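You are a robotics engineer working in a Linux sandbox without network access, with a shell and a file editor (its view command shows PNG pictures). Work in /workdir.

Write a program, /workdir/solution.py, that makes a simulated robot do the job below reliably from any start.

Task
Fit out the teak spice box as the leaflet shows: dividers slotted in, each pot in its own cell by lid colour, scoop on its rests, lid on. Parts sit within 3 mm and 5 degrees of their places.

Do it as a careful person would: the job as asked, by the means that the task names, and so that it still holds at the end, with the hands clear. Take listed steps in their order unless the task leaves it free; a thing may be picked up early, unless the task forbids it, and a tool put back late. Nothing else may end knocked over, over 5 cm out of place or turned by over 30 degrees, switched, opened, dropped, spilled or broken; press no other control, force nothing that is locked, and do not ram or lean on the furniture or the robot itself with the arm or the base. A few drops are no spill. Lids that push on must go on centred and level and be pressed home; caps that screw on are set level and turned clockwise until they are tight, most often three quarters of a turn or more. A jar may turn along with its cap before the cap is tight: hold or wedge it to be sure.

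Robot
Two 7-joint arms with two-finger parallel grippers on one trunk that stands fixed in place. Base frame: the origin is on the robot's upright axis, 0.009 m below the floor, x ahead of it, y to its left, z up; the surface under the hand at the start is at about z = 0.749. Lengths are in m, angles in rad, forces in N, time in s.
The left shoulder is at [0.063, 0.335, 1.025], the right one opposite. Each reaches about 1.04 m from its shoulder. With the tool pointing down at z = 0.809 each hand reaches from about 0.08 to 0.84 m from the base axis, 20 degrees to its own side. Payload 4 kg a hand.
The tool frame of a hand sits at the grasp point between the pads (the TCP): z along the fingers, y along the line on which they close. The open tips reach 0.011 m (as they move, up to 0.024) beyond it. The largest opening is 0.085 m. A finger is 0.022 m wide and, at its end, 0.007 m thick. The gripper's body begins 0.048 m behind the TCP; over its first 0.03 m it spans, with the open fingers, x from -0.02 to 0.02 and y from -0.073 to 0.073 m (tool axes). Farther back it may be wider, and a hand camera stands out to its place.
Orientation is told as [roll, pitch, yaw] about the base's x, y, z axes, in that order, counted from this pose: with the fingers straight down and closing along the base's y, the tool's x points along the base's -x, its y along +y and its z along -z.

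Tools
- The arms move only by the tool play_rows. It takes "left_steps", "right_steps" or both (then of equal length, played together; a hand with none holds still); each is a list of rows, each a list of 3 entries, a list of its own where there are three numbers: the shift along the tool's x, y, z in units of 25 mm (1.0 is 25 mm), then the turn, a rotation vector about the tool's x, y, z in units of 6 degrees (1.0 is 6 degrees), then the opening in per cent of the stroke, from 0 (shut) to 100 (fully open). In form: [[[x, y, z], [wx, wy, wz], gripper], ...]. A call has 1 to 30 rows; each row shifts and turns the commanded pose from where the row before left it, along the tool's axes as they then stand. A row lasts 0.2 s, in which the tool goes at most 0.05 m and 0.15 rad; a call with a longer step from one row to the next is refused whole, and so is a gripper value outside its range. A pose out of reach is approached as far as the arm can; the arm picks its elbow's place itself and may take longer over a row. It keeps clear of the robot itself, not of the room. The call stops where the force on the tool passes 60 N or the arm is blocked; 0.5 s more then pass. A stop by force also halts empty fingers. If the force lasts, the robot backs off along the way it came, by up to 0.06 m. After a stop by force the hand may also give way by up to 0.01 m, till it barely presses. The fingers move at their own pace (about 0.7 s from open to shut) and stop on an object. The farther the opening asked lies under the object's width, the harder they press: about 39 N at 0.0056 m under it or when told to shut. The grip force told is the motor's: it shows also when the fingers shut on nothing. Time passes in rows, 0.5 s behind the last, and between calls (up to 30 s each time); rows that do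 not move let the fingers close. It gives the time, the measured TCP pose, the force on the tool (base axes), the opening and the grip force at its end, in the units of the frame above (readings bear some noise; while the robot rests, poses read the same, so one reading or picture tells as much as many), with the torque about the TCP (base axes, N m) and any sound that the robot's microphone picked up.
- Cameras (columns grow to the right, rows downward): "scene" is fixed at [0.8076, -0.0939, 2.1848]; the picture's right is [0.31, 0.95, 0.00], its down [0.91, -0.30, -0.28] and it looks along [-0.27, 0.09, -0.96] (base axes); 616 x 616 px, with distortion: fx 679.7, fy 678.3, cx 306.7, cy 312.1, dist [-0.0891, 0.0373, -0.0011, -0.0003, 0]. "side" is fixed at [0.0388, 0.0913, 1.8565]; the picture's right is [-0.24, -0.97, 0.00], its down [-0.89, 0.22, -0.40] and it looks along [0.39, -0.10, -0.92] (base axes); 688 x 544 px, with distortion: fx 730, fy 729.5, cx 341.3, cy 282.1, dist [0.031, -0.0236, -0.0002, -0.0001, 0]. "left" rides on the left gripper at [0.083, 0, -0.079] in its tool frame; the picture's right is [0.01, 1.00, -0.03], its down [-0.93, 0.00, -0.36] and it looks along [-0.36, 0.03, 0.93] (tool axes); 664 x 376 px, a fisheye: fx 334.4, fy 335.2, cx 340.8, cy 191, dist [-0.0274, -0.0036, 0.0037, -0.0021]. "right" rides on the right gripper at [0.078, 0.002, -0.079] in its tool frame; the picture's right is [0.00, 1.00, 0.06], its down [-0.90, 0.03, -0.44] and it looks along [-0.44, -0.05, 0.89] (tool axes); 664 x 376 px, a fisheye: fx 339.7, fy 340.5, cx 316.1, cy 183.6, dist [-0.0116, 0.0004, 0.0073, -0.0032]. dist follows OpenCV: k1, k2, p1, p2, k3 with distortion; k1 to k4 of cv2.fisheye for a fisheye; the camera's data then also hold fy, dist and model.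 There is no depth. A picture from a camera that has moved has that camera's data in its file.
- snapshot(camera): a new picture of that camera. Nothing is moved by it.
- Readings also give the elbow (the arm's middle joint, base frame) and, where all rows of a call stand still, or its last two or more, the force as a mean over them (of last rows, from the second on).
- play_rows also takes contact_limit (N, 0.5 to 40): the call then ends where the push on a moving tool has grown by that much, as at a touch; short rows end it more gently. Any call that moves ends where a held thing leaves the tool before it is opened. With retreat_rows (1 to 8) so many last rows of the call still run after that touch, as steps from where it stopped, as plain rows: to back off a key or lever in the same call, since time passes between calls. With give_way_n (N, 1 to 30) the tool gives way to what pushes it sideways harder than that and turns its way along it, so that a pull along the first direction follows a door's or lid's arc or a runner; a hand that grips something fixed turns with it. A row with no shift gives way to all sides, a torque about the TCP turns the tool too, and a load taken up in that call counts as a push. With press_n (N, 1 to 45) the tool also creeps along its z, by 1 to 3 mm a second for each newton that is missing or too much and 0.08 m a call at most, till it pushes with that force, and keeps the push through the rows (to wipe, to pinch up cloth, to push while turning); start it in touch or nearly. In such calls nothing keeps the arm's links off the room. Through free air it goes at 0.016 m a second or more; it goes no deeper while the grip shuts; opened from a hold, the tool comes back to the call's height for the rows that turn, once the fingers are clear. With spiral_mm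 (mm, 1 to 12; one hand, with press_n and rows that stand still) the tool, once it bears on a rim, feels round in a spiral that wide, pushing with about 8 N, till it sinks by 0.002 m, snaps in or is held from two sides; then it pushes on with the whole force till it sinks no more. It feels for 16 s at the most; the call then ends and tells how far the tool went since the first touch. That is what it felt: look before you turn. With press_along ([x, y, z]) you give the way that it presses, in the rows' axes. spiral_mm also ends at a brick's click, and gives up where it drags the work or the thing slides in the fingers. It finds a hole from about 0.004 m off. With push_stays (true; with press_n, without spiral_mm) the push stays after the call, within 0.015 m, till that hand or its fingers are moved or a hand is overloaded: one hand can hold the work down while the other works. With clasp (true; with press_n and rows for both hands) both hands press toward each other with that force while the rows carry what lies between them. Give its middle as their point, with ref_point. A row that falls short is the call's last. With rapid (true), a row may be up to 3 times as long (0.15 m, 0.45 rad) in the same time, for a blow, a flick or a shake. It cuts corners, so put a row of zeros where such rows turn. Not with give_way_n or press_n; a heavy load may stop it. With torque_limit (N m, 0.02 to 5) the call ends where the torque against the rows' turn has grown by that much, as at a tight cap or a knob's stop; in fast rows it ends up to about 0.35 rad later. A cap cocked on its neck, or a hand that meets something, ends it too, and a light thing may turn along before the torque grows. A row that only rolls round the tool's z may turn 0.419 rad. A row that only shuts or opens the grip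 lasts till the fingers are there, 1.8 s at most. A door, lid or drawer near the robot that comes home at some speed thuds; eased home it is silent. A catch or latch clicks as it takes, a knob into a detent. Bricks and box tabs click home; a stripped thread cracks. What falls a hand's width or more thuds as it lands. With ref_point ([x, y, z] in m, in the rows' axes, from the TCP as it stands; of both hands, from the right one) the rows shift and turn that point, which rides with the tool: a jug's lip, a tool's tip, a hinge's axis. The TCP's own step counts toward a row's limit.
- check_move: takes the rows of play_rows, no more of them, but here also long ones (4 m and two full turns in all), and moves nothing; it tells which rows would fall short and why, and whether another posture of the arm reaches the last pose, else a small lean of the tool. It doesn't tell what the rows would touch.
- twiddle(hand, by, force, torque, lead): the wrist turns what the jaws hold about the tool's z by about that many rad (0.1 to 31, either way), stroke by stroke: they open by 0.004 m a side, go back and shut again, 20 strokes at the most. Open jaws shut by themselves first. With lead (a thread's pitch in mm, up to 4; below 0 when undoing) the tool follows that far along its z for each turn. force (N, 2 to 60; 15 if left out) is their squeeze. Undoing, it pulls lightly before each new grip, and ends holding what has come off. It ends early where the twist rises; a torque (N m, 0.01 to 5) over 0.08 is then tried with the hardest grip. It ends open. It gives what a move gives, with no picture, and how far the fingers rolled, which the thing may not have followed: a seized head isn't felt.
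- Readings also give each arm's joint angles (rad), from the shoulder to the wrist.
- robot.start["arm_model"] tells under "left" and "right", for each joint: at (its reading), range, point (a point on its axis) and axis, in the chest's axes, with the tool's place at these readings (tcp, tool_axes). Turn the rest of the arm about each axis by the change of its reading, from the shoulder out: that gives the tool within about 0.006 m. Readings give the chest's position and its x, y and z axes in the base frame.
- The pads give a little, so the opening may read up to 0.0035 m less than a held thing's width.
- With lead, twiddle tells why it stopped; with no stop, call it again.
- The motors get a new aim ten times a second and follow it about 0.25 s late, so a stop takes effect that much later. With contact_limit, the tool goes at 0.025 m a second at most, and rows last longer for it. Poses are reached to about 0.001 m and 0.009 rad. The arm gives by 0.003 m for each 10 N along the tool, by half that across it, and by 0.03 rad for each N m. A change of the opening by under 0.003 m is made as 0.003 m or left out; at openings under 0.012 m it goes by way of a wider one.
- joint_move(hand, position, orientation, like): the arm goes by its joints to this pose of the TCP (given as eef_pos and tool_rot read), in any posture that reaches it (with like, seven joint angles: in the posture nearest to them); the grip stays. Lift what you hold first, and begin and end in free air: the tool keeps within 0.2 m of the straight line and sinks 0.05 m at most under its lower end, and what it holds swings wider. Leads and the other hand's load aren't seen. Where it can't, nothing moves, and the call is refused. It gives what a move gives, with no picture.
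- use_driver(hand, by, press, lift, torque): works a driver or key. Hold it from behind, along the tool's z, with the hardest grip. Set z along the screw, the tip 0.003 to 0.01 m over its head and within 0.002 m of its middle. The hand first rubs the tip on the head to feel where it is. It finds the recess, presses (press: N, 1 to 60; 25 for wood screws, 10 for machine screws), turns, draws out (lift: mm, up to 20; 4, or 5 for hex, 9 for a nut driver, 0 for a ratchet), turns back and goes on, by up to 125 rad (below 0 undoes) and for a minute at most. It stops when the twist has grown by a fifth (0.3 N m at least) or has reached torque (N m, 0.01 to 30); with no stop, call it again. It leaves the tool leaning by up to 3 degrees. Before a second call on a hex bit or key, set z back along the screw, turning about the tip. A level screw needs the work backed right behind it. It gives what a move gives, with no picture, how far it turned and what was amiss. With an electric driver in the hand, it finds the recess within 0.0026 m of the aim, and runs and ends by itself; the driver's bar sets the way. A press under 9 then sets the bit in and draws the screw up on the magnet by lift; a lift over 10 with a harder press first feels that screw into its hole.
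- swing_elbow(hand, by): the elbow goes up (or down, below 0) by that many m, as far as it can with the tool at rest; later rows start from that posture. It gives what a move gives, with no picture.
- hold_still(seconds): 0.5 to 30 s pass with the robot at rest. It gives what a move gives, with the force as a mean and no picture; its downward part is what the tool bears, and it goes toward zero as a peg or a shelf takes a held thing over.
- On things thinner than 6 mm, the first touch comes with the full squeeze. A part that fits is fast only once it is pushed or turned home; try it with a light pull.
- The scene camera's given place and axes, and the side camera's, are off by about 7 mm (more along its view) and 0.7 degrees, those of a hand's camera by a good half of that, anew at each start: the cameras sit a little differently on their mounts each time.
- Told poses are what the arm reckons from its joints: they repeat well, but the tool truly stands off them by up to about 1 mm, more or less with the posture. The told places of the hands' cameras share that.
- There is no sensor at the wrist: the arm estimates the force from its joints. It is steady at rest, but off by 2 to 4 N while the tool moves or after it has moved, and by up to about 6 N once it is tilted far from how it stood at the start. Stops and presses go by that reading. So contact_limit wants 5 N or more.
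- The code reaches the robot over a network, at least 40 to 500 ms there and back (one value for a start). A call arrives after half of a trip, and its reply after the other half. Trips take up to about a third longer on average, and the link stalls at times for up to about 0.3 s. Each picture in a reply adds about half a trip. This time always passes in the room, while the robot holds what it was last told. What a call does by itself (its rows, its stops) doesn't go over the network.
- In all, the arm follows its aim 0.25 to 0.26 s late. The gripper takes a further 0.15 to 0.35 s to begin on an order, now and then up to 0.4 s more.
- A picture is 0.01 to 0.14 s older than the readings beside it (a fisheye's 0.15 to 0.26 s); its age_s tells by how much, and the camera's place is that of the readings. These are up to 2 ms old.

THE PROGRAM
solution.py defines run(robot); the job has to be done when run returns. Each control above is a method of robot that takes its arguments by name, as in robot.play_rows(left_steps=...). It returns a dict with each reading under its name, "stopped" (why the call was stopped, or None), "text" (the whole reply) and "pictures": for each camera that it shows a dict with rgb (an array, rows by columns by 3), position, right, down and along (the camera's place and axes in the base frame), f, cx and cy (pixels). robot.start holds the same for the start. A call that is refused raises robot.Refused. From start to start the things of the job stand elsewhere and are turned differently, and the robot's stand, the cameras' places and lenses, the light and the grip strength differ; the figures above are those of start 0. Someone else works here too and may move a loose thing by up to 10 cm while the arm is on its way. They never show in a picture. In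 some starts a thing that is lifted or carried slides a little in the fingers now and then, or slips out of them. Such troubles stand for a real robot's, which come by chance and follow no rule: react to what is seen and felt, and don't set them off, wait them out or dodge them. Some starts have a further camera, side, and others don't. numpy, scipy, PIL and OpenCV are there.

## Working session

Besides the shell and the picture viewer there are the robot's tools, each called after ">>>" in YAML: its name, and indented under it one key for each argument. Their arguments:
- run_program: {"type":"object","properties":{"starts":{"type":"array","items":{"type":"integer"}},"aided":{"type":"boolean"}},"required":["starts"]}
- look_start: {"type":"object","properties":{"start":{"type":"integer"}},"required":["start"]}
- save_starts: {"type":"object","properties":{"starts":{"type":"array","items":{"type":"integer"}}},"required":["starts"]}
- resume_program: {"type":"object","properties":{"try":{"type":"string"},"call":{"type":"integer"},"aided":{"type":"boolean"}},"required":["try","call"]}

Start 0 reads:
time_s: 0.0
left_eef_pos: [0.4918, 0.3886, 1.0662]
left_tool_rot: [0.002, 0.002, -0.005]
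left_force: [0.0, 0.0, 0.0]
left_moment: [0.0, 0.0, 0.0]
left_width: 0.0852
left_grasp_force: 0.1
left_joint angles: [0.522, 0.401, 0.993, 1.452, -0.333, 1.47, -2.669]
left_elbow: [0.2107, 0.253, 1.41]
right_eef_pos: [0.4553, -0.0652, 1.0078]
right_tool_rot: [0.002, 0.0, 0.0]
right_force: [0.0, 0.0, 0.0]
right_moment: [0.0, 0.0, 0.0]
right_width: 0.0852
right_grasp_force: 0.0
right_joint angles: [0.33, 0.463, -0.403, 1.424, 0.182, 1.292, 2.396]
right_elbow: [0.237, -0.275, 1.4029]
chest position: [-0.0, -0.0001, 1.0248]
chest axes: [[1.0, -0.0004, 0.0], [0.0004, 1.0, 0.0], [0.0, 0.0, 1.0]]
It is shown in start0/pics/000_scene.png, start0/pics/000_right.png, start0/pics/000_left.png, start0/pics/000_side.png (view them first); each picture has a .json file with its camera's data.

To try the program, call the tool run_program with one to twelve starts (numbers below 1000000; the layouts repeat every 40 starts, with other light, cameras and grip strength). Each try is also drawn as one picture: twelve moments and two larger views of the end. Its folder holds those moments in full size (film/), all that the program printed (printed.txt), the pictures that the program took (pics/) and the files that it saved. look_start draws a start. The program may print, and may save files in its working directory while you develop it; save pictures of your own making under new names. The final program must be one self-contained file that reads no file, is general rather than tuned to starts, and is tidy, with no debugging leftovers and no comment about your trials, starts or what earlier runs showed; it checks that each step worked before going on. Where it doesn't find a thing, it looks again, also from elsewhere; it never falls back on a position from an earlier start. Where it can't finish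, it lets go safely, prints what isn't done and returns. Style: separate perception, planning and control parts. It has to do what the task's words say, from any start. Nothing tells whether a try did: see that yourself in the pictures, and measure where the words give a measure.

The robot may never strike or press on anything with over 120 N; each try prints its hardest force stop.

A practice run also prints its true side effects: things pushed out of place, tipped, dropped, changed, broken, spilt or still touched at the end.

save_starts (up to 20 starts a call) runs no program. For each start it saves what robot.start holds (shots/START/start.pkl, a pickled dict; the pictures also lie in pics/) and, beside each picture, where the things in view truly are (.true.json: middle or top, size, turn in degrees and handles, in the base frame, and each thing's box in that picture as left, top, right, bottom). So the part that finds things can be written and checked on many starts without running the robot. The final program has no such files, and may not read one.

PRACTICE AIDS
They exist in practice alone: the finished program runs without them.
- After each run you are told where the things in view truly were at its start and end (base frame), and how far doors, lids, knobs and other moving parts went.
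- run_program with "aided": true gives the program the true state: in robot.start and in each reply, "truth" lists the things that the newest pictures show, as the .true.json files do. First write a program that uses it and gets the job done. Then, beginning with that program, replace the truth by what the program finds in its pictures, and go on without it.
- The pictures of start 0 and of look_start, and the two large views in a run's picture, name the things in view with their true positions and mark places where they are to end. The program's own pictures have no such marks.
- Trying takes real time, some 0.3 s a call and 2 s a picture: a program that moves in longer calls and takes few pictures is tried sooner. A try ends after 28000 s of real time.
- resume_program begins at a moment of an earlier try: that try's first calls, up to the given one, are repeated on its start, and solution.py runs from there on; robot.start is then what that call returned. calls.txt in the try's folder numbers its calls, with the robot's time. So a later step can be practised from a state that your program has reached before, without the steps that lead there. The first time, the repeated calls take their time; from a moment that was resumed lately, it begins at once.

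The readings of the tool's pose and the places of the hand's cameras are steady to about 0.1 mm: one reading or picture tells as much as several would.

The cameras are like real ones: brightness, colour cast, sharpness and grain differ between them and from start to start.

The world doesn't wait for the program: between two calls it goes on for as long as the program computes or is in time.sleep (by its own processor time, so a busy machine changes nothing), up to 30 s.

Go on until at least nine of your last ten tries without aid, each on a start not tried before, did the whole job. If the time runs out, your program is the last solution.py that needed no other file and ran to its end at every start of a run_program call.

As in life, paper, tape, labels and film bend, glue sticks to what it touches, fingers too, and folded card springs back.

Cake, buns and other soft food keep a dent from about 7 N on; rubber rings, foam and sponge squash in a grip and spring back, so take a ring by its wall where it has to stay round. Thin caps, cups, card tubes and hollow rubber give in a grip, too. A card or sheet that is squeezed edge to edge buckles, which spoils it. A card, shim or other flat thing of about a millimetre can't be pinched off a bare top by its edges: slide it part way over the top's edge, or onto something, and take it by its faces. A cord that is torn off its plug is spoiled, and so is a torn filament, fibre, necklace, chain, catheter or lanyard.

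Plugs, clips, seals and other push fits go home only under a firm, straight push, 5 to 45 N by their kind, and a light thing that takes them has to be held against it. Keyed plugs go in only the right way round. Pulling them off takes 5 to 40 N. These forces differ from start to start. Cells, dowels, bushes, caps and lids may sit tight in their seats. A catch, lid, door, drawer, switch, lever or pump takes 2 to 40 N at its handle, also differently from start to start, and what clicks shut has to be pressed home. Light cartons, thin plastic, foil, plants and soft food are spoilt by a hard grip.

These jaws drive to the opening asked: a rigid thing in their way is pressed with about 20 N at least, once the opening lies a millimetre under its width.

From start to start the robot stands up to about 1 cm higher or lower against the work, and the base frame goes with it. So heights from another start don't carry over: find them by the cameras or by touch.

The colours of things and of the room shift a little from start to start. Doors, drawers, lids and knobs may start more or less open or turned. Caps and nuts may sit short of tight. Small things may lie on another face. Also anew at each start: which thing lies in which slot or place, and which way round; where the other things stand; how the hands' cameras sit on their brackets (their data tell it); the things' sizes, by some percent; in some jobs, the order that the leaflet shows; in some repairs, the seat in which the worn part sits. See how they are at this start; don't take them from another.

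```bash
cd /workdir; ls -laR . | head -50; for f in start0/pics/*.json; do echo $f; cat $f; echo; done; nproc; free -g; python3 -c "import cv2, scipy, numpy; print(cv2.__version__, scipy.__version__, numpy.__version__)"; pip list 2>/dev/null
```

```text
.:
total 16
drwxr-xr-x  4 agent agent 4096 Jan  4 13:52 .
drwxr-xr-x 22 root  root  4096 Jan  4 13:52 ..
drwxr-xr-x  2 agent agent 4096 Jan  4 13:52 pics
drwxr-xr-x  3 agent agent 4096 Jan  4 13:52 start0

./pics:
total 8
drwxr-xr-x 2 agent agent 4096 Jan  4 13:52 .
drwxr-xr-x 4 agent agent 4096 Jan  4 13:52 ..

./start0:
total 12
drwxr-xr-x 3 agent agent 4096 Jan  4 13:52 .
drwxr-xr-x 4 agent agent 4096 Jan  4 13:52 ..
drwxr-xr-x 2 agent agent 4096 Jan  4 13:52 pics

./start0/pics:
total 1808
drwxr-xr-x 2 agent agent   4096 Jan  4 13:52 .
drwxr-xr-x 3 agent agent   4096 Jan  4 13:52 ..
-rw-r--r-- 1 agent agent    274 Jan  1  1970 000_left.json
-rw-r--r-- 1 agent agent 355150 Jan  1  1970 000_left.png
-rw-r--r-- 1 agent agent    278 Jan  1  1970 000_right.json
-rw-r--r-- 1 agent agent 412086 Jan  1  1970 000_right.png
-rw-r--r-- 1 agent agent    277 Jan  1  1970 000_scene.json
-rw-r--r-- 1 agent agent 491571 Jan  1  1970 000_scene.png
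-rw-r--r-- 1 agent agent    278 Jan  1  1970 000_side.json
-rw-r--r-- 1 agent agent 561044 Jan  1  1970 000_side.png
start0/pics/000_left.json
{"position": [0.4094, 0.388, 1.146], "right": [-0.0048, 0.9995, 0.0336], "down": [0.9327, -0.0077, 0.3605], "along": [0.3605, 0.033, -0.9322], "f": 334.4, "cx": 340.8, "cy": 191.0, "fy": 335.2, "dist": [-0.0274, -0.0036, 0.0037, -0.0021], "model": "fisheye", "age_s": 0.239}
start0/pics/000_right.json
{"position": [0.3769, -0.0626, 1.0879], "right": [-0.0038, 0.9984, -0.0551], "down": [0.8957, 0.0279, 0.4438], "along": [0.4447, -0.0478, -0.8945], "f": 339.7, "cx": 316.1, "cy": 183.6, "fy": 340.5, "dist": [-0.0116, 0.0004, 0.0073, -0.0032], "model": "fisheye", "age_s": 0.208}
start0/pics/000_scene.json
{"position": [0.8076, -0.0939, 2.1848], "right": [0.3083, 0.9513, 0.0], "down": [0.913, -0.2959, -0.2808], "along": [-0.2671, 0.0866, -0.9598], "f": 679.7, "cx": 306.7, "cy": 312.1, "fy": 678.3, "dist": [-0.0891, 0.0373, -0.0011, -0.0003, 0], "model": "radial", "age_s": 0.104}
start0/pics/000_side.json
{"position": [0.0388, 0.0913, 1.8565], "right": [-0.2427, -0.9701, 0.0], "down": [-0.8898, 0.2226, -0.3984], "along": [0.3864, -0.0967, -0.9172], "f": 730.0, "cx": 341.3, "cy": 282.1, "fy": 729.5, "dist": [0.031, -0.0236, -0.0002, -0.0001, 0], "model": "radial", "age_s": 0.115}
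2
               total        used        free      shared  buff/cache   available
Mem:               3           0           3           0           0           3
Swap:              0           0           0
4.12.0 1.16.1 2.3.5
```

View /workdir/start0/pics/000_scene.png

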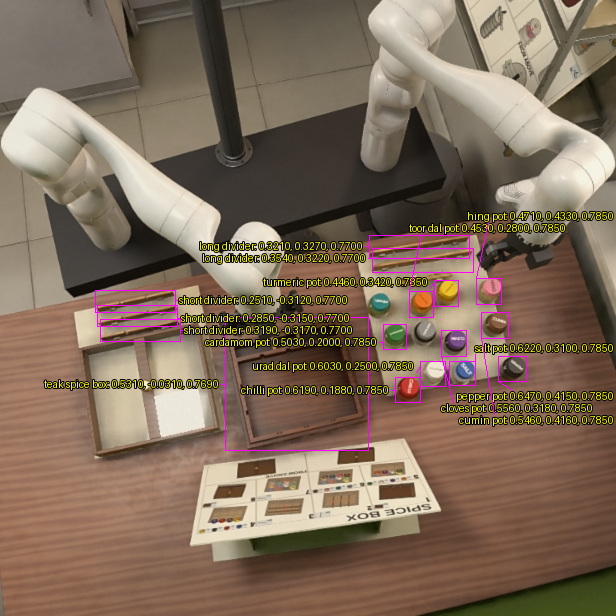

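View /workdir/start0/pics/000_right.png

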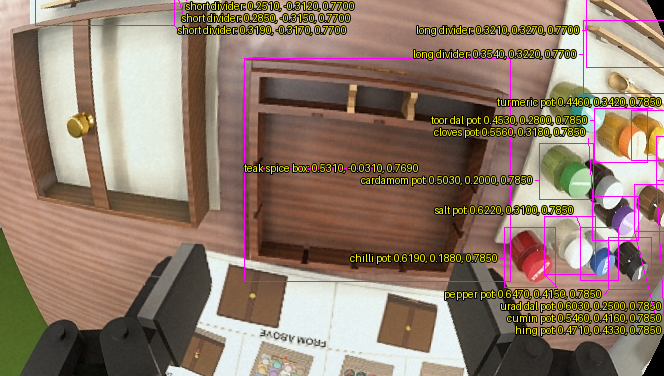

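View /workdir/start0/pics/000_left.png

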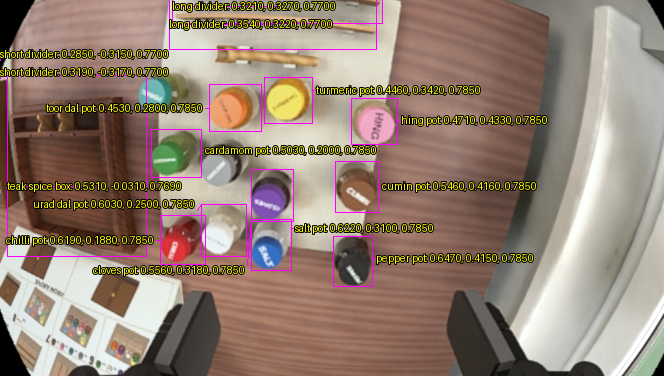

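View /workdir/start0/pics/000_side.png

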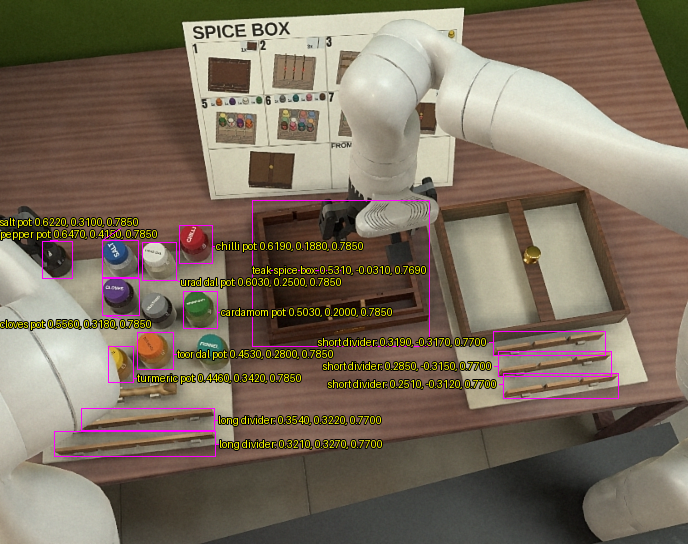

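>>> save_starts:
  starts: [0,1,2,3,4,5,6,7,8,9,10,11,12,13,14,15,16,17,18,19]

```text
shots/0: start.pkl, pics/000_scene.true.json, pics/000_right.true.json, pics/000_left.true.json, pics/000_side.true.json
shots/1: start.pkl, pics/000_scene.true.json, pics/000_right.true.json, pics/000_left.true.json, pics/000_side.true.json
shots/2: start.pkl, pics/000_scene.true.json, pics/000_right.true.json, pics/000_left.true.json, pics/000_side.true.json
shots/3: start.pkl, pics/000_scene.true.json, pics/000_right.true.json, pics/000_left.true.json, pics/000_side.true.json
shots/4: start.pkl, pics/000_scene.true.json, pics/000_right.true.json, pics/000_left.true.json, pics/000_side.true.json
shots/5: start.pkl, pics/000_scene.true.json, pics/000_right.true.json, pics/000_left.true.json, pics/000_side.true.json
shots/6: start.pkl, pics/000_scene.true.json, pics/000_right.true.json, pics/000_left.true.json, pics/000_side.true.json
shots/7: start.pkl, pics/000_scene.true.json, pics/000_right.true.json, pics/000_left.true.json, pics/000_side.true.json
shots/8: start.pkl, pics/000_scene.true.json, pics/000_right.true.json, pics/000_left.true.json, pics/000_side.true.json
shots/9: start.pkl, pics/000_scene.true.json, pics/000_right.true.json, pics/000_left.true.json, pics/000_side.true.json
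shots/10: start.pkl, pics/000_scene.true.json, pics/000_right.true.json, pics/000_left.true.json, pics/000_side.true.json
shots/11: start.pkl, pics/000_scene.true.json, pics/000_right.true.json, pics/000_left.true.json, pics/000_side.true.json
shots/12: start.pkl, pics/000_scene.true.json, pics/000_right.true.json, pics/000_left.true.json, pics/000_side.true.json
shots/13: start.pkl, pics/000_scene.true.json, pics/000_right.true.json, pics/000_left.true.json, pics/000_side.true.json
shots/14: start.pkl, pics/000_scene.true.json, pics/000_right.true.json, pics/000_left.true.json, pics/000_side.true.json
shots/15: start.pkl, pics/000_scene.true.json, pics/000_right.true.json, pics/000_left.true.json, pics/000_side.true.json
shots/16: start.pkl, pics/000_scene.true.json, pics/000_right.true.json, pics/000_left.true.json, pics/000_side.true.json
shots/17: start.pkl, pics/000_scene.true.json, pics/000_right.true.json, pics/000_left.true.json, pics/000_side.true.json
shots/18: start.pkl, pics/000_scene.true.json, pics/000_right.true.json, pics/000_left.true.json, pics/000_side.true.json
shots/19: start.pkl, pics/000_scene.true.json, pics/000_right.true.json, pics/000_left.true.json, pics/000_side.true.json
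```

>>> save_starts:
  starts: [20,21,22,23,24,25,26,27,28,29,30,31,32,33,34,35,36,37,38,39]

```text
shots/20: start.pkl, pics/000_scene.true.json, pics/000_right.true.json, pics/000_left.true.json, pics/000_side.true.json
shots/21: start.pkl, pics/000_scene.true.json, pics/000_right.true.json, pics/000_left.true.json, pics/000_side.true.json
shots/22: start.pkl, pics/000_scene.true.json, pics/000_right.true.json, pics/000_left.true.json, pics/000_side.true.json
shots/23: start.pkl, pics/000_scene.true.json, pics/000_right.true.json, pics/000_left.true.json, pics/000_side.true.json
shots/24: start.pkl, pics/000_scene.true.json, pics/000_right.true.json, pics/000_left.true.json, pics/000_side.true.json
shots/25: start.pkl, pics/000_scene.true.json, pics/000_right.true.json, pics/000_left.true.json, pics/000_side.true.json
shots/26: start.pkl, pics/000_scene.true.json, pics/000_right.true.json, pics/000_left.true.json, pics/000_side.true.json
shots/27: start.pkl, pics/000_scene.true.json, pics/000_right.true.json, pics/000_left.true.json, pics/000_side.true.json
shots/28: start.pkl, pics/000_scene.true.json, pics/000_right.true.json, pics/000_left.true.json, pics/000_side.true.json
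shots/29: start.pkl, pics/000_scene.true.json, pics/000_right.true.json, pics/000_left.true.json, pics/000_side.true.json
shots/30: start.pkl, pics/000_scene.true.json, pics/000_right.true.json, pics/000_left.true.json, pics/000_side.true.json
shots/31: start.pkl, pics/000_scene.true.json, pics/000_right.true.json, pics/000_left.true.json, pics/000_side.true.json
shots/32: start.pkl, pics/000_scene.true.json, pics/000_right.true.json, pics/000_left.true.json, pics/000_side.true.json
shots/33: start.pkl, pics/000_scene.true.json, pics/000_right.true.json, pics/000_left.true.json, pics/000_side.true.json
shots/34: start.pkl, pics/000_scene.true.json, pics/000_right.true.json, pics/000_left.true.json, pics/000_side.true.json
shots/35: start.pkl, pics/000_scene.true.json, pics/000_right.true.json, pics/000_left.true.json, pics/000_side.true.json
shots/36: start.pkl, pics/000_scene.true.json, pics/000_right.true.json, pics/000_left.true.json, pics/000_side.true.json
shots/37: start.pkl, pics/000_scene.true.json, pics/000_right.true.json, pics/000_left.true.json, pics/000_side.true.json
shots/38: start.pkl, pics/000_scene.true.json, pics/000_right.true.json, pics/000_left.true.json, pics/000_side.true.json
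shots/39: start.pkl, pics/000_scene.true.json, pics/000_right.true.json, pics/000_left.true.json, pics/000_side.true.json
```

```bash
cd /workdir; ls shots/0/pics; cat shots/0/pics/000_scene.true.json; echo; python3 -c "
import pickle
s=pickle.load(open('shots/0/start.pkl','rb'))
for k,v in s.items():
    if k=='pictures':
        for c,p in v.items(): print(c,{a:(b.shape if a=='rgb' else b) for a,b in p.items()})
    else: print(k,':',v)
"
```

```text
000_left.json
000_left.png
000_left.true.json
000_right.json
000_right.png
000_right.true.json
000_scene.json
000_scene.png
000_scene.true.json
000_side.json
000_side.png
000_side.true.json
{"time_s": 0.0, "things": [{"name": "teak spice box", "centre": [0.531, -0.031, 0.769], "size": [0.256, 0.229, 0.041], "yaw": -95.0, "tilt": 0, "foot_top_z": [0.749, 0.789], "box": [225, 317, 368, 450]}, {"name": "short divider", "centre": [0.251, -0.312, 0.77], "size": [0.17, 0.005, 0.027], "yaw": 85.0, "tilt": 0, "foot_top_z": [0.756, 0.784], "box": [95, 290, 175, 312]}, {"name": "short divider", "centre": [0.285, -0.315, 0.77], "size": [0.17, 0.005, 0.027], "yaw": 85.0, "tilt": 0, "foot_top_z": [0.756, 0.784], "box": [97, 305, 177, 326]}, {"name": "short divider", "centre": [0.319, -0.317, 0.77], "size": [0.17, 0.005, 0.027], "yaw": 85.0, "tilt": 0, "foot_top_z": [0.756, 0.784], "box": [100, 319, 180, 341]}, {"name": "long divider", "centre": [0.321, 0.327, 0.77], "size": [0.227, 0.005, 0.027], "yaw": 82.0, "tilt": 0, "foot_top_z": [0.756, 0.784], "box": [369, 235, 469, 258]}, {"name": "long divider", "centre": [0.354, 0.322, 0.77], "size": [0.227, 0.005, 0.027], "yaw": 82.0, "tilt": 0, "foot_top_z": [0.756, 0.784], "box": [372, 248, 473, 272]}, {"name": "turmeric pot", "centre": [0.446, 0.342, 0.785], "size": [0.048, 0.048, 0.057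], "yaw": 122.0, "tilt": 0, "foot_top_z": [0.756, 0.814], "box": [434, 280, 458, 306]}, {"name": "pepper pot", "centre": [0.647, 0.415, 0.785], "size": [0.048, 0.048, 0.057], "yaw": -149.0, "tilt": 0, "foot_top_z": [0.756, 0.814], "box": [498, 356, 526, 381]}, {"name": "chilli pot", "centre": [0.619, 0.188, 0.785], "size": [0.048, 0.048, 0.057], "yaw": -31.0, "tilt": 0, "foot_top_z": [0.756, 0.814], "box": [395, 377, 420, 402]}, {"name": "salt pot", "centre": [0.622, 0.31, 0.785], "size": [0.048, 0.048, 0.057], "yaw": 18.0, "tilt": 0, "foot_top_z": [0.756, 0.814], "box": [449, 361, 475, 385]}, {"name": "cardamom pot", "centre": [0.503, 0.2, 0.785], "size": [0.048, 0.048, 0.057], "yaw": 91.0, "tilt": 0, "foot_top_z": [0.756, 0.814], "box": [383, 324, 406, 349]}, {"name": "urad dal pot", "centre": [0.603, 0.25, 0.785], "size": [0.048, 0.048, 0.057], "yaw": -117.0, "tilt": 0, "foot_top_z": [0.756, 0.814], "box": [420, 361, 445, 386]}, {"name": "cloves pot", "centre": [0.556, 0.318, 0.785], "size": [0.048, 0.048, 0.057], "yaw": -110.0, "tilt": 0, "foot_top_z": [0.756, 0.814], "box": [441, 330, 466, 356]}, {"name": "toor dal pot", "centre": [0.453, 0.28, 0.785], "size": [0.048, 0.048, 0.057], "yaw": 22.0, "tilt": 0, "foot_top_z": [0.756, 0.814], "box": [409, 291, 433, 317]}, {"name": "cumin pot", "centre": [0.546, 0.416, 0.785], "size": [0.048, 0.048, 0.057], "yaw": 54.0, "tilt": 0, "foot_top_z": [0.756, 0.814], "box": [481, 312, 508, 338]}, {"name": "hing pot", "centre": [0.471, 0.433, 0.785], "size": [0.048, 0.048, 0.057], "yaw": -11.0, "tilt": 0, "foot_top_z": [0.756, 0.814], "box": [476, 278, 501, 304]}]}
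stopped : None
text : time_s: 0.0
left_eef_pos: [0.4918, 0.3886, 1.0662]
left_tool_rot: [0.002, 0.002, -0.005]
left_force: [0.0, 0.0, 0.0]
left_moment: [0.0, 0.0, 0.0]
left_width: 0.0852
left_grasp_force: 0.1
left_joint angles: [0.522, 0.401, 0.993, 1.452, -0.333, 1.47, -2.669]
left_elbow: [0.2107, 0.253, 1.41]
right_eef_pos: [0.4553, -0.0652, 1.0078]
right_tool_rot: [0.002, 0.0, 0.0]
right_force: [0.0, 0.0, 0.0]
right_moment: [0.0, 0.0, 0.0]
right_width: 0.0852
right_grasp_force: 0.0
right_joint angles: [0.33, 0.463, -0.403, 1.424, 0.182, 1.292, 2.396]
right_elbow: [0.237, -0.275, 1.4029]
chest position: [-0.0, -0.0001, 1.0248]
chest axes: [[1.0, -0.0004, 0.0], [0.0004, 1.0, 0.0], [0.0, 0.0, 1.0]]
time_s : 0.0
left_eef_pos : [0.4918, 0.3886, 1.0662]
left_tool_rot : [0.002, 0.002, -0.005]
left_force : [0.0, 0.0, 0.0]
left_moment : [0.0, 0.0, 0.0]
left_width : 0.0852
left_grasp_force : 0.1
left_joint angles : [0.522, 0.401, 0.993, 1.452, -0.333, 1.47, -2.669]
left_elbow : [0.2107, 0.253, 1.41]
right_eef_pos : [0.4553, -0.0652, 1.0078]
right_tool_rot : [0.002, 0.0, 0.0]
right_force : [0.0, 0.0, 0.0]
right_moment : [0.0, 0.0, 0.0]
right_width : 0.0852
right_grasp_force : 0.0
right_joint angles : [0.33, 0.463, -0.403, 1.424, 0.182, 1.292, 2.396]
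right_elbow : [0.237, -0.275, 1.4029]
chest position : [-0.0, -0.0001, 1.0248]
chest axes : [[1.0, -0.0004, 0.0], [0.0004, 1.0, 0.0], [0.0, 0.0, 1.0]]
scene {'position': array([ 0.8076, -0.0939,  2.1848]), 'right': array([0.3083, 0.9513, 0.    ]), 'down': array([ 0.913 , -0.2959, -0.2808]), 'along': array([-0.2671,  0.0866, -0.9598]), 'f': 679.7, 'cx': 306.7, 'cy': 312.1, 'fy': 678.3, 'dist': array([-0.0891,  0.0373, -0.0011, -0.0003,  0.    ]), 'model': 'radial', 'age_s': 0.104, 'rgb': (616, 616, 3)}
right {'position': array([ 0.3769, -0.0626,  1.0879]), 'right': array([-0.0038,  0.9984, -0.0551]), 'down': array([0.8957, 0.0279, 0.4438]), 'along': array([ 0.4447, -0.0478, -0.8945]), 'f': 339.7, 'cx': 316.1, 'cy': 183.6, 'fy': 340.5, 'dist': array([-0.0116,  0.0004,  0.0073, -0.0032]), 'model': 'fisheye', 'age_s': 0.208, 'rgb': (376, 664, 3)}
left {'position': array([0.4094, 0.388 , 1.146 ]), 'right': array([-0.0048,  0.9995,  0.0336]), 'down': array([ 0.9327, -0.0077,  0.3605]), 'along': array([ 0.3605,  0.033 , -0.9322]), 'f': 334.4, 'cx': 340.8, 'cy': 191.0, 'fy': 335.2, 'dist': array([-0.0274, -0.0036,  0.0037, -0.0021]), 'model': 'fisheye', 'age_s': 0.239, 'rgb': (376, 664, 3)}
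side {'position': array([0.0388, 0.0913, 1.8565]), 'right': array([-0.2427, -0.9701,  0.    ]), 'down': array([-0.8898,  0.2226, -0.3984]), 'along': array([ 0.3864, -0.0967, -0.9172]), 'f': 730.0, 'cx': 341.3, 'cy': 282.1, 'fy': 729.5, 'dist': array([ 0.031 , -0.0236, -0.0002, -0.0001,  0.    ]), 'model': 'radial', 'age_s': 0.115, 'rgb': (544, 688, 3)}
arm_model : {'left': {'at': [0.52185, 0.40177, 0.99327, 1.45142, -0.33301, 1.46922, -2.66896], 'range': [[-3.05433, 3.05433], [-2.19911, 2.19911], [-3.05433, 3.05433], [0.03491, 2.53073], [-3.05433, 3.05433], [-2.04204, 2.04204], [-3.05433, 3.05433]], 'point': [[0.06, 0.33, -0.1284], [0.0627, 0.3347, 0.0], [0.1372, 0.2992, 0.1936], [0.211, 0.2527, 0.3852], [0.3985, 0.3409, 0.3617], [0.4926, 0.3883, 0.3509], [0.4924, 0.3885, 0.1834]], 'axis': [[0.0, 0.0, -1.0], [0.4984, 0.8669, 0.0], [0.339, -0.1949, 0.9204], [-0.3964, 0.8577, 0.3276], [0.8875, 0.4493, -0.1023], [-0.4514, 0.8923, 0.0026], [-0.0021, 0.0019, -1.0]], 'slides': [False, False, False, False, False, False, False], 'tcp': [0.4921, 0.3887, 0.0414], 'tool_axes': [[-1.0, 0.0043, 0.0021], [0.0043, 1.0, 0.0019], [-0.0021, 0.0019, -1.0]]}, 'right': {'at': [0.33074, 0.46216, -0.4023, 1.42332, 0.18186, 1.29189, 2.39651], 'range': [[-3.05433, 3.05433], [-2.19911, 2.19911], [-3.05433, 3.05433], [0.03491, 2.53073], [-3.05433, 3.05433], [-2.04204, 2.04204], [-3.05433, 3.05433]], 'point': [[0.06, -0.33, -0.1284], [0.0617, -0.3351, 0.0], [0.1525, -0.3107, 0.1883], [0.2372, -0.2754, 0.3777], [0.3805, -0.1346, 0.3217], [0.4553, -0.0654, 0.2926], [0.4552, -0.0651, 0.1251]], 'axis': [[0.0, 0.0, 1.0], [-0.3247, 0.9458, 0.0], [-0.4217, -0.1448, -0.8951], [-0.6303, 0.7565, 0.1746], [-0.7067, -0.6521, 0.2743], [-0.678, 0.735, 0.0007], [-0.0002, -0.0011, 1.0]], 'slides': [False, False, False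, False, False, False, False], 'tcp': [0.4552, -0.0649, -0.0169], 'tool_axes': [[-1.0, 0.0001, -0.0002], [0.0001, 1.0, 0.0011], [0.0002, 0.0011, -1.0]]}}
```

```bash
cd /workdir; mkdir -p v; cat > mont.py <<'E'
import cv2, numpy as np, sys
def mont(files, cols, out, scale=1.0, crop=None):
    ims=[]
    for f in files:
        im=cv2.imread(f) if isinstance(f,str) else f
        if crop: im=im[crop[1]:crop[3],crop[0]:crop[2]]
        im=cv2.resize(im,None,fx=scale,fy=scale,interpolation=cv2.INTER_AREA if scale<1 else cv2.INTER_CUBIC)
        if isinstance(f,str): cv2.putText(im,f[-28:],(3,12),0,0.4,(0,255,255),1)
        ims.append(im)
    h=max(i.shape[0] for i in ims); w=max(i.shape[1] for i in ims)
    rows=(len(ims)+cols-1)//cols
    M=np.zeros((rows*h,cols*w,3),np.uint8)
    for k,i in enumerate(ims):
        M[k//cols*h:k//cols*h+i.shape[0],k%cols*w:k%cols*w+i.shape[1]]=i
    cv2.imwrite(out,M)
E
python3 -c "
from mont import *
mont([f'shots/{i}/pics/000_scene.png' for i in range(12)],4,'v/a.png',0.8)
"
python3 - <<'E'
import json,glob,pickle
for s in range(40):
    th={}
    for f in glob.glob(f'/workdir/shots/{s}/pics/*.true.json'):
        for t in json.load(open(f))['things']:
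            th[(t['name'],tuple(t['centre']) if 'centre' in t else None)]=t
    st=pickle.load(open(f'/workdir/shots/{s}/start.pkl','rb'))
    seen=set()
    print(s,len(th),list(st['pictures']),st['left_eef_pos'],st['right_eef_pos'])
    for k,t in th.items():
        n=t['name'] if 'pot' not in t['name'] else 'pot'
        if n in seen: continue
        seen.add(n)
        if s<12 or n not in ('pot','short divider','long divider'): print('    ',{a:b for a,b in t.items() if a!='box'})
E
```

```text
0 16 ['scene', 'right', 'left', 'side'] [0.4918, 0.3886, 1.0662] [0.4553, -0.0652, 1.0078]
     {'name': 'teak spice box', 'centre': [0.531, -0.031, 0.769], 'size': [0.256, 0.229, 0.041], 'yaw': -95.0, 'tilt': 0, 'foot_top_z': [0.749, 0.789]}
     {'name': 'short divider', 'centre': [0.251, -0.312, 0.77], 'size': [0.17, 0.005, 0.027], 'yaw': 85.0, 'tilt': 0, 'foot_top_z': [0.756, 0.784]}
     {'name': 'long divider', 'centre': [0.321, 0.327, 0.77], 'size': [0.227, 0.005, 0.027], 'yaw': 82.0, 'tilt': 0, 'foot_top_z': [0.756, 0.784]}
     {'name': 'turmeric pot', 'centre': [0.446, 0.342, 0.785], 'size': [0.048, 0.048, 0.057], 'yaw': 122.0, 'tilt': 0, 'foot_top_z': [0.756, 0.814]}
1 16 ['scene', 'right', 'left', 'side'] [0.4696, 0.2741, 1.0659] [0.4449, -0.1167, 1.0981]
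     {'name': 'teak spice box', 'centre': [0.672, -0.076, 0.772], 'size': [0.279, 0.249, 0.045], 'yaw': -91.0, 'tilt': 0, 'foot_top_z': [0.75, 0.794]}
     {'name': 'short divider', 'centre': [0.441, -0.419, 0.773], 'size': [0.186, 0.005, 0.03], 'yaw': 91.0, 'tilt': 0, 'foot_top_z': [0.758, 0.788]}
     {'name': 'long divider', 'centre': [0.473, 0.239, 0.773], 'size': [0.247, 0.005, 0.03], 'yaw': 90.0, 'tilt': 0, 'foot_top_z': [0.758, 0.788]}
     {'name': 'turmeric pot', 'centre': [0.616, 0.295, 0.79], 'size': [0.052, 0.052, 0.063], 'yaw': 164.0, 'tilt': 0, 'foot_top_z': [0.758, 0.821]}
2 16 ['scene', 'right', 'left', 'side'] [0.4341, 0.5875, 1.0644] [0.3757, 0.0015, 1.0212]
     {'name': 'teak spice box', 'centre': [0.456, -0.001, 0.768], 'size': [0.282, 0.252, 0.045], 'yaw': -93.0, 'tilt': 0, 'foot_top_z': [0.746, 0.791]}
     {'name': 'short divider', 'centre': [0.238, -0.314, 0.769], 'size': [0.187, 0.005, 0.03], 'yaw': 88.0, 'tilt': 0, 'foot_top_z': [0.754, 0.784]}
     {'name': 'long divider', 'centre': [0.272, 0.313, 0.769], 'size': [0.25, 0.005, 0.03], 'yaw': 87.0, 'tilt': 0, 'foot_top_z': [0.754, 0.784]}
     {'name': 'turmeric pot', 'centre': [0.593, 0.175, 0.786], 'size': [0.052, 0.052, 0.063], 'yaw': 101.0, 'tilt': 0, 'foot_top_z': [0.754, 0.817]}
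3 16 ['scene', 'right', 'left', 'side'] [0.5133, 0.5498, 0.9944] [0.3758, -0.0233, 0.9995]
     {'name': 'teak spice box', 'centre': [0.469, -0.025, 0.761], 'size': [0.253, 0.226, 0.04], 'yaw': -94.0, 'tilt': 0, 'foot_top_z': [0.741, 0.781]}
     {'name': 'short divider', 'centre': [0.29, -0.314, 0.762], 'size': [0.168, 0.005, 0.027], 'yaw': 87.0, 'tilt': 0, 'foot_top_z': [0.748, 0.775]}
     {'name': 'long divider', 'centre': [0.301, 0.284, 0.762], 'size': [0.224, 0.005, 0.027], 'yaw': 88.0, 'tilt': 0, 'foot_top_z': [0.748, 0.775]}
     {'name': 'turmeric pot', 'centre': [0.449, 0.307, 0.777], 'size': [0.047, 0.047, 0.057], 'yaw': -94.0, 'tilt': 0, 'foot_top_z': [0.748, 0.805]}
4 16 ['scene', 'right', 'left', 'side'] [0.4254, 0.434, 1.0862] [0.376, -0.0083, 1.073]
     {'name': 'teak spice box', 'centre': [0.659, -0.007, 0.752], 'size': [0.267, 0.239, 0.043], 'yaw': -82.0, 'tilt': 0, 'foot_top_z': [0.731, 0.773]}
     {'name': 'short divider', 'centre': [0.502, -0.328, 0.753], 'size': [0.178, 0.005, 0.028], 'yaw': 95.0, 'tilt': 0, 'foot_top_z': [0.739, 0.767]}
     {'name': 'long divider', 'centre': [0.483, 0.305, 0.753], 'size': [0.237, 0.005, 0.028], 'yaw': 91.0, 'tilt': 0, 'foot_top_z': [0.739, 0.767]}
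     {'name': 'turmeric pot', 'centre': [0.705, 0.291, 0.769], 'size': [0.05, 0.05, 0.06], 'yaw': -146.0, 'tilt': 0, 'foot_top_z': [0.739, 0.799]}
5 16 ['scene', 'right', 'left', 'side'] [0.501, 0.3776, 1.0651] [0.3753, -0.0243, 1.085]
     {'name': 'teak spice box', 'centre': [0.648, 0.016, 0.771], 'size': [0.271, 0.243, 0.043], 'yaw': -84.0, 'tilt': 0, 'foot_top_z': [0.749, 0.792]}
     {'name': 'short divider', 'centre': [0.516, -0.322, 0.772], 'size': [0.181, 0.005, 0.029], 'yaw': 100.0, 'tilt': 0, 'foot_top_z': [0.757, 0.786]}
     {'name': 'long divider', 'centre': [0.436, 0.314, 0.772], 'size': [0.241, 0.005, 0.029], 'yaw': 94.0, 'tilt': 0, 'foot_top_z': [0.757, 0.786]}
     {'name': 'turmeric pot', 'centre': [0.734, 0.279, 0.788], 'size': [0.051, 0.051, 0.061], 'yaw': 152.0, 'tilt': 0, 'foot_top_z': [0.757, 0.818]}
6 16 ['scene', 'right', 'left', 'side'] [0.4842, 0.576, 1.0165] [0.3764, 0.0075, 1.0267]
     {'name': 'teak spice box', 'centre': [0.578, 0.024, 0.76], 'size': [0.243, 0.217, 0.039], 'yaw': -94.0, 'tilt': 0, 'foot_top_z': [0.741, 0.78]}
     {'name': 'short divider', 'centre': [0.396, -0.277, 0.761], 'size': [0.162, 0.005, 0.026], 'yaw': 92.0, 'tilt': 0, 'foot_top_z': [0.748, 0.774]}
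     {'name': 'long divider', 'centre': [0.382, 0.307, 0.761], 'size': [0.215, 0.005, 0.026], 'yaw': 94.0, 'tilt': 0, 'foot_top_z': [0.748, 0.774]}
     {'name': 'turmeric pot', 'centre': [0.533, 0.22, 0.776], 'size': [0.045, 0.045, 0.055], 'yaw': 144.0, 'tilt': 0, 'foot_top_z': [0.748, 0.803]}
7 16 ['scene', 'right', 'left', 'side'] [0.4501, 0.4115, 1.0557] [0.3764, 0.0213, 0.9956]
     {'name': 'teak spice box', 'centre': [0.566, 0.026, 0.767], 'size': [0.253, 0.226, 0.04], 'yaw': -81.0, 'tilt': 0, 'foot_top_z': [0.746, 0.787]}
     {'name': 'short divider', 'centre': [0.403, -0.309, 0.768], 'size': [0.168, 0.005, 0.027], 'yaw': 97.0, 'tilt': 0, 'foot_top_z': [0.754, 0.781]}
     {'name': 'long divider', 'centre': [0.396, 0.302, 0.768], 'size': [0.224, 0.005, 0.027], 'yaw': 98.0, 'tilt': 0, 'foot_top_z': [0.754, 0.781]}
     {'name': 'turmeric pot', 'centre': [0.625, 0.206, 0.783], 'size': [0.047, 0.047, 0.057], 'yaw': -162.0, 'tilt': 0, 'foot_top_z': [0.754, 0.811]}
8 16 ['scene', 'right', 'left', 'side'] [0.4196, 0.4321, 1.0855] [0.3727, -0.0473, 1.0489]
     {'name': 'teak spice box', 'centre': [0.538, -0.023, 0.756], 'size': [0.244, 0.218, 0.039], 'yaw': -103.0, 'tilt': 0, 'foot_top_z': [0.736, 0.775]}
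     {'name': 'short divider', 'centre': [0.298, -0.279, 0.757], 'size': [0.162, 0.005, 0.026], 'yaw': 77.0, 'tilt': 0, 'foot_top_z': [0.744, 0.77]}
     {'name': 'long divider', 'centre': [0.373, 0.318, 0.757], 'size': [0.216, 0.005, 0.026], 'yaw': 79.0, 'tilt': 0, 'foot_top_z': [0.744, 0.77]}
     {'name': 'turmeric pot', 'centre': [0.511, 0.262, 0.771], 'size': [0.045, 0.045, 0.055], 'yaw': -105.0, 'tilt': 0, 'foot_top_z': [0.744, 0.798]}
9 16 ['scene', 'right', 'left', 'side'] [0.4921, 0.3887, 0.9957] [0.3755, -0.0239, 1.0774]
     {'name': 'teak spice box', 'centre': [0.602, -0.039, 0.765], 'size': [0.255, 0.228, 0.041], 'yaw': -81.0, 'tilt': 0, 'foot_top_z': [0.745, 0.785]}
     {'name': 'short divider', 'centre': [0.4, -0.356, 0.766], 'size': [0.17, 0.005, 0.027], 'yaw': 83.0, 'tilt': 0, 'foot_top_z': [0.752, 0.779]}
     {'name': 'long divider', 'centre': [0.406, 0.272, 0.766], 'size': [0.226, 0.005, 0.027], 'yaw': -92.0, 'tilt': 0, 'foot_top_z': [0.752, 0.779]}
     {'name': 'turmeric pot', 'centre': [0.622, 0.383, 0.781], 'size': [0.047, 0.047, 0.057], 'yaw': -45.0, 'tilt': 0, 'foot_top_z': [0.752, 0.809]}
10 16 ['scene', 'right', 'left', 'side'] [0.5047, 0.3718, 1.0875] [0.3754, -0.0166, 1.0825]
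     {'name': 'teak spice box', 'centre': [0.629, -0.022, 0.766], 'size': [0.254, 0.227, 0.04], 'yaw': -86.0, 'tilt': 0, 'foot_top_z': [0.746, 0.786]}
     {'name': 'short divider', 'centre': [0.418, -0.347, 0.767], 'size': [0.169, 0.005, 0.027], 'yaw': 88.0, 'tilt': 0, 'foot_top_z': [0.754, 0.781]}
     {'name': 'long divider', 'centre': [0.481, 0.281, 0.767], 'size': [0.225, 0.005, 0.027], 'yaw': 86.0, 'tilt': 0, 'foot_top_z': [0.754, 0.781]}
     {'name': 'turmeric pot', 'centre': [0.762, 0.39, 0.782], 'size': [0.047, 0.047, 0.057], 'yaw': -93.0, 'tilt': 0, 'foot_top_z': [0.754, 0.811]}
11 16 ['scene', 'right', 'left', 'side'] [0.4939, 0.3139, 1.0551] [0.3748, -0.0299, 1.0627]
     {'name': 'teak spice box', 'centre': [0.536, -0.084, 0.756], 'size': [0.253, 0.226, 0.04], 'yaw': -100.0, 'tilt': 0, 'foot_top_z': [0.735, 0.776]}
     {'name': 'short divider', 'centre': [0.293, -0.404, 0.757], 'size': [0.169, 0.005, 0.027], 'yaw': 94.0, 'tilt': 0, 'foot_top_z': [0.743, 0.77]}
     {'name': 'long divider', 'centre': [0.337, 0.236, 0.757], 'size': [0.224, 0.005, 0.027], 'yaw': 86.0, 'tilt': 0, 'foot_top_z': [0.743, 0.77]}
     {'name': 'turmeric pot', 'centre': [0.621, 0.181, 0.771], 'size': [0.047, 0.047, 0.057], 'yaw': -74.0, 'tilt': 0, 'foot_top_z': [0.743, 0.8]}
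12 16 ['scene', 'right', 'left', 'side'] [0.4784, 0.2584, 1.0728] [0.5312, -0.1152, 1.0099]
     {'name': 'teak spice box', 'centre': [0.588, -0.096, 0.752], 'size': [0.26, 0.232, 0.041], 'yaw': -105.0, 'tilt': 0, 'foot_top_z': [0.731, 0.773]}
13 16 ['scene', 'right', 'left', 'side'] [0.4963, 0.5683, 0.9903] [0.3701, 0.0642, 0.9786]
     {'name': 'teak spice box', 'centre': [0.528, 0.069, 0.752], 'size': [0.253, 0.226, 0.04], 'yaw': -98.0, 'tilt': 0, 'foot_top_z': [0.732, 0.773]}
14 16 ['scene', 'right', 'left', 'side'] [0.4547, 0.5284, 1.0914] [0.3715, 0.0632, 1.0266]
     {'name': 'teak spice box', 'centre': [0.477, 0.078, 0.77], 'size': [0.258, 0.23, 0.041], 'yaw': -77.0, 'tilt': 0, 'foot_top_z': [0.749, 0.791]}
15 16 ['scene', 'right', 'left', 'side'] [0.4844, 0.4146, 1.0051] [0.3757, 0.0097, 1.0336]
     {'name': 'teak spice box', 'centre': [0.471, -0.008, 0.752], 'size': [0.257, 0.229, 0.041], 'yaw': -92.0, 'tilt': 0, 'foot_top_z': [0.732, 0.773]}
16 16 ['scene', 'right', 'left', 'side'] [0.4655, 0.42, 1.0278] [0.455, -0.0668, 1.0593]
     {'name': 'teak spice box', 'centre': [0.693, 0.007, 0.758], 'size': [0.257, 0.23, 0.041], 'yaw': -80.0, 'tilt': 0, 'foot_top_z': [0.737, 0.778]}
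17 16 ['scene', 'right', 'left', 'side'] [0.5075, 0.369, 1.0089] [0.3735, -0.045, 1.0483]
     {'name': 'teak spice box', 'centre': [0.613, -0.061, 0.764], 'size': [0.256, 0.229, 0.041], 'yaw': -78.0, 'tilt': 0, 'foot_top_z': [0.743, 0.784]}
18 16 ['scene', 'right', 'left', 'side'] [0.5017, 0.4467, 1.0089] [0.4551, -0.0675, 1.0487]
     {'name': 'teak spice box', 'centre': [0.626, -0.026, 0.768], 'size': [0.284, 0.253, 0.045], 'yaw': -88.0, 'tilt': 0, 'foot_top_z': [0.745, 0.79]}
19 16 ['scene', 'right', 'left', 'side'] [0.4944, 0.2931, 0.9957] [0.4545, -0.0738, 1.0752]
     {'name': 'teak spice box', 'centre': [0.486, -0.053, 0.753], 'size': [0.256, 0.229, 0.041], 'yaw': -90.0, 'tilt': 0, 'foot_top_z': [0.733, 0.774]}
20 16 ['scene', 'right', 'left', 'side'] [0.4389, 0.4291, 1.0597] [0.4485, -0.0985, 1.0744]
     {'name': 'teak spice box', 'centre': [0.6, -0.03, 0.759], 'size': [0.249, 0.223, 0.04], 'yaw': -96.0, 'tilt': 0, 'foot_top_z': [0.74, 0.779]}
21 16 ['scene', 'right', 'left', 'side'] [0.5434, 0.3863, 1.0447] [0.4577, -0.0382, 0.9967]
     {'name': 'teak spice box', 'centre': [0.454, -0.118, 0.772], 'size': [0.275, 0.246, 0.044], 'yaw': -88.0, 'tilt': 0, 'foot_top_z': [0.75, 0.793]}
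22 16 ['scene', 'right', 'left', 'side'] [0.4953, 0.4459, 1.0827] [0.3762, -0.0101, 1.0143]
     {'name': 'teak spice box', 'centre': [0.53, 0.017, 0.754], 'size': [0.247, 0.221, 0.039], 'yaw': -93.0, 'tilt': 0, 'foot_top_z': [0.734, 0.774]}
23 16 ['scene', 'right', 'left', 'side'] [0.5471, 0.3803, 1.0236] [0.3737, -0.0405, 1.0482]
     {'name': 'teak spice box', 'centre': [0.585, -0.023, 0.769], 'size': [0.244, 0.218, 0.039], 'yaw': -93.0, 'tilt': 0, 'foot_top_z': [0.75, 0.789]}
24 16 ['scene', 'right', 'left', 'side'] [0.4939, 0.5676, 1.0511] [0.3752, 0.0261, 1.014]
     {'name': 'teak spice box', 'centre': [0.641, 0.098, 0.753], 'size': [0.252, 0.225, 0.04], 'yaw': -88.0, 'tilt': 0, 'foot_top_z': [0.733, 0.773]}
25 16 ['scene', 'right', 'left', 'side'] [0.4716, 0.4131, 1.0922] [0.3733, -0.0487, 1.0888]
     {'name': 'teak spice box', 'centre': [0.697, 0.042, 0.76], 'size': [0.284, 0.254, 0.045], 'yaw': -86.0, 'tilt': 0, 'foot_top_z': [0.737, 0.782]}
26 16 ['scene', 'right', 'left', 'side'] [0.4976, 0.381, 1.0413] [0.5255, -0.1375, 1.0062]
     {'name': 'teak spice box', 'centre': [0.718, -0.062, 0.755], 'size': [0.244, 0.218, 0.039], 'yaw': -77.0, 'tilt': 0, 'foot_top_z': [0.736, 0.775]}
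27 16 ['scene', 'right', 'left', 'side'] [0.4704, 0.5872, 1.0124] [0.377, 0.0019, 1.0347]
     {'name': 'teak spice box', 'centre': [0.599, 0.01, 0.768], 'size': [0.275, 0.246, 0.044], 'yaw': -91.0, 'tilt': 0, 'foot_top_z': [0.746, 0.79]}
28 16 ['scene', 'right', 'left', 'side'] [0.4645, 0.4085, 1.0627] [0.3748, 0.0319, 1.0429]
     {'name': 'teak spice box', 'centre': [0.468, -0.036, 0.769], 'size': [0.274, 0.244, 0.044], 'yaw': -96.0, 'tilt': 0, 'foot_top_z': [0.747, 0.791]}
29 16 ['scene', 'right', 'left', 'side'] [0.5051, 0.3715, 1.0492] [0.4529, -0.0797, 1.0506]
     {'name': 'teak spice box', 'centre': [0.717, -0.034, 0.752], 'size': [0.249, 0.223, 0.04], 'yaw': -82.0, 'tilt': 0, 'foot_top_z': [0.732, 0.772]}
30 16 ['scene', 'right', 'left', 'side'] [0.5307, 0.5495, 1.041] [0.3763, 0.0021, 1.0411]
     {'name': 'teak spice box', 'centre': [0.512, 0.037, 0.764], 'size': [0.257, 0.229, 0.041], 'yaw': -88.0, 'tilt': 0, 'foot_top_z': [0.744, 0.785]}
31 16 ['scene', 'right', 'left', 'side'] [0.5318, 0.5544, 0.991] [0.3754, 0.0219, 1.0765]
     {'name': 'teak spice box', 'centre': [0.576, 0.01, 0.75], 'size': [0.246, 0.22, 0.039], 'yaw': -93.0, 'tilt': 0, 'foot_top_z': [0.731, 0.77]}
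32 16 ['scene', 'right', 'left', 'side'] [0.5194, 0.5442, 0.9762] [0.3761, 0.006, 1.0703]
     {'name': 'teak spice box', 'centre': [0.681, -0.01, 0.751], 'size': [0.26, 0.233, 0.042], 'yaw': -88.0, 'tilt': 0, 'foot_top_z': [0.73, 0.772]}
33 16 ['scene', 'right', 'left', 'side'] [0.5077, 0.3678, 1.0845] [0.456, -0.0563, 1.0139]
     {'name': 'teak spice box', 'centre': [0.682, -0.054, 0.765], 'size': [0.244, 0.218, 0.039], 'yaw': -82.0, 'tilt': 0, 'foot_top_z': [0.746, 0.785]}
34 16 ['scene', 'right', 'left', 'side'] [0.4852, 0.4873, 1.033] [0.3749, 0.0315, 1.0375]
     {'name': 'teak spice box', 'centre': [0.526, 0.002, 0.765], 'size': [0.274, 0.245, 0.044], 'yaw': -82.0, 'tilt': 0, 'foot_top_z': [0.743, 0.787]}
35 16 ['scene', 'right', 'left', 'side'] [0.4908, 0.4213, 1.0309] [0.3762, -0.001, 1.0837]
     {'name': 'teak spice box', 'centre': [0.58, 0.019, 0.754], 'size': [0.266, 0.237, 0.042], 'yaw': -97.0, 'tilt': 0, 'foot_top_z': [0.732, 0.775]}
36 16 ['scene', 'right', 'left', 'side'] [0.5163, 0.5474, 0.9911] [0.3759, -0.0122, 0.99]
     {'name': 'teak spice box', 'centre': [0.667, 0.007, 0.766], 'size': [0.26, 0.232, 0.042], 'yaw': -90.0, 'tilt': 0, 'foot_top_z': [0.745, 0.787]}
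37 16 ['scene', 'right', 'left', 'side'] [0.5198, 0.5437, 0.984] [0.3765, 0.0213, 1.089]
     {'name': 'teak spice box', 'centre': [0.464, 0.02, 0.757], 'size': [0.283, 0.253, 0.045], 'yaw': -93.0, 'tilt': 0, 'foot_top_z': [0.734, 0.78]}
38 16 ['scene', 'right', 'left', 'side'] [0.4854, 0.397, 1.0769] [0.3758, 0.0155, 1.0471]
     {'name': 'teak spice box', 'centre': [0.53, -0.001, 0.755], 'size': [0.252, 0.225, 0.04], 'yaw': -76.0, 'tilt': 0, 'foot_top_z': [0.735, 0.775]}
39 16 ['scene', 'right', 'left', 'side'] [0.4594, 0.2905, 1.0925] [0.444, -0.1185, 1.0451]
     {'name': 'teak spice box', 'centre': [0.582, -0.121, 0.767], 'size': [0.278, 0.248, 0.044], 'yaw': -93.0, 'tilt': 0, 'foot_top_z': [0.745, 0.789]}
```

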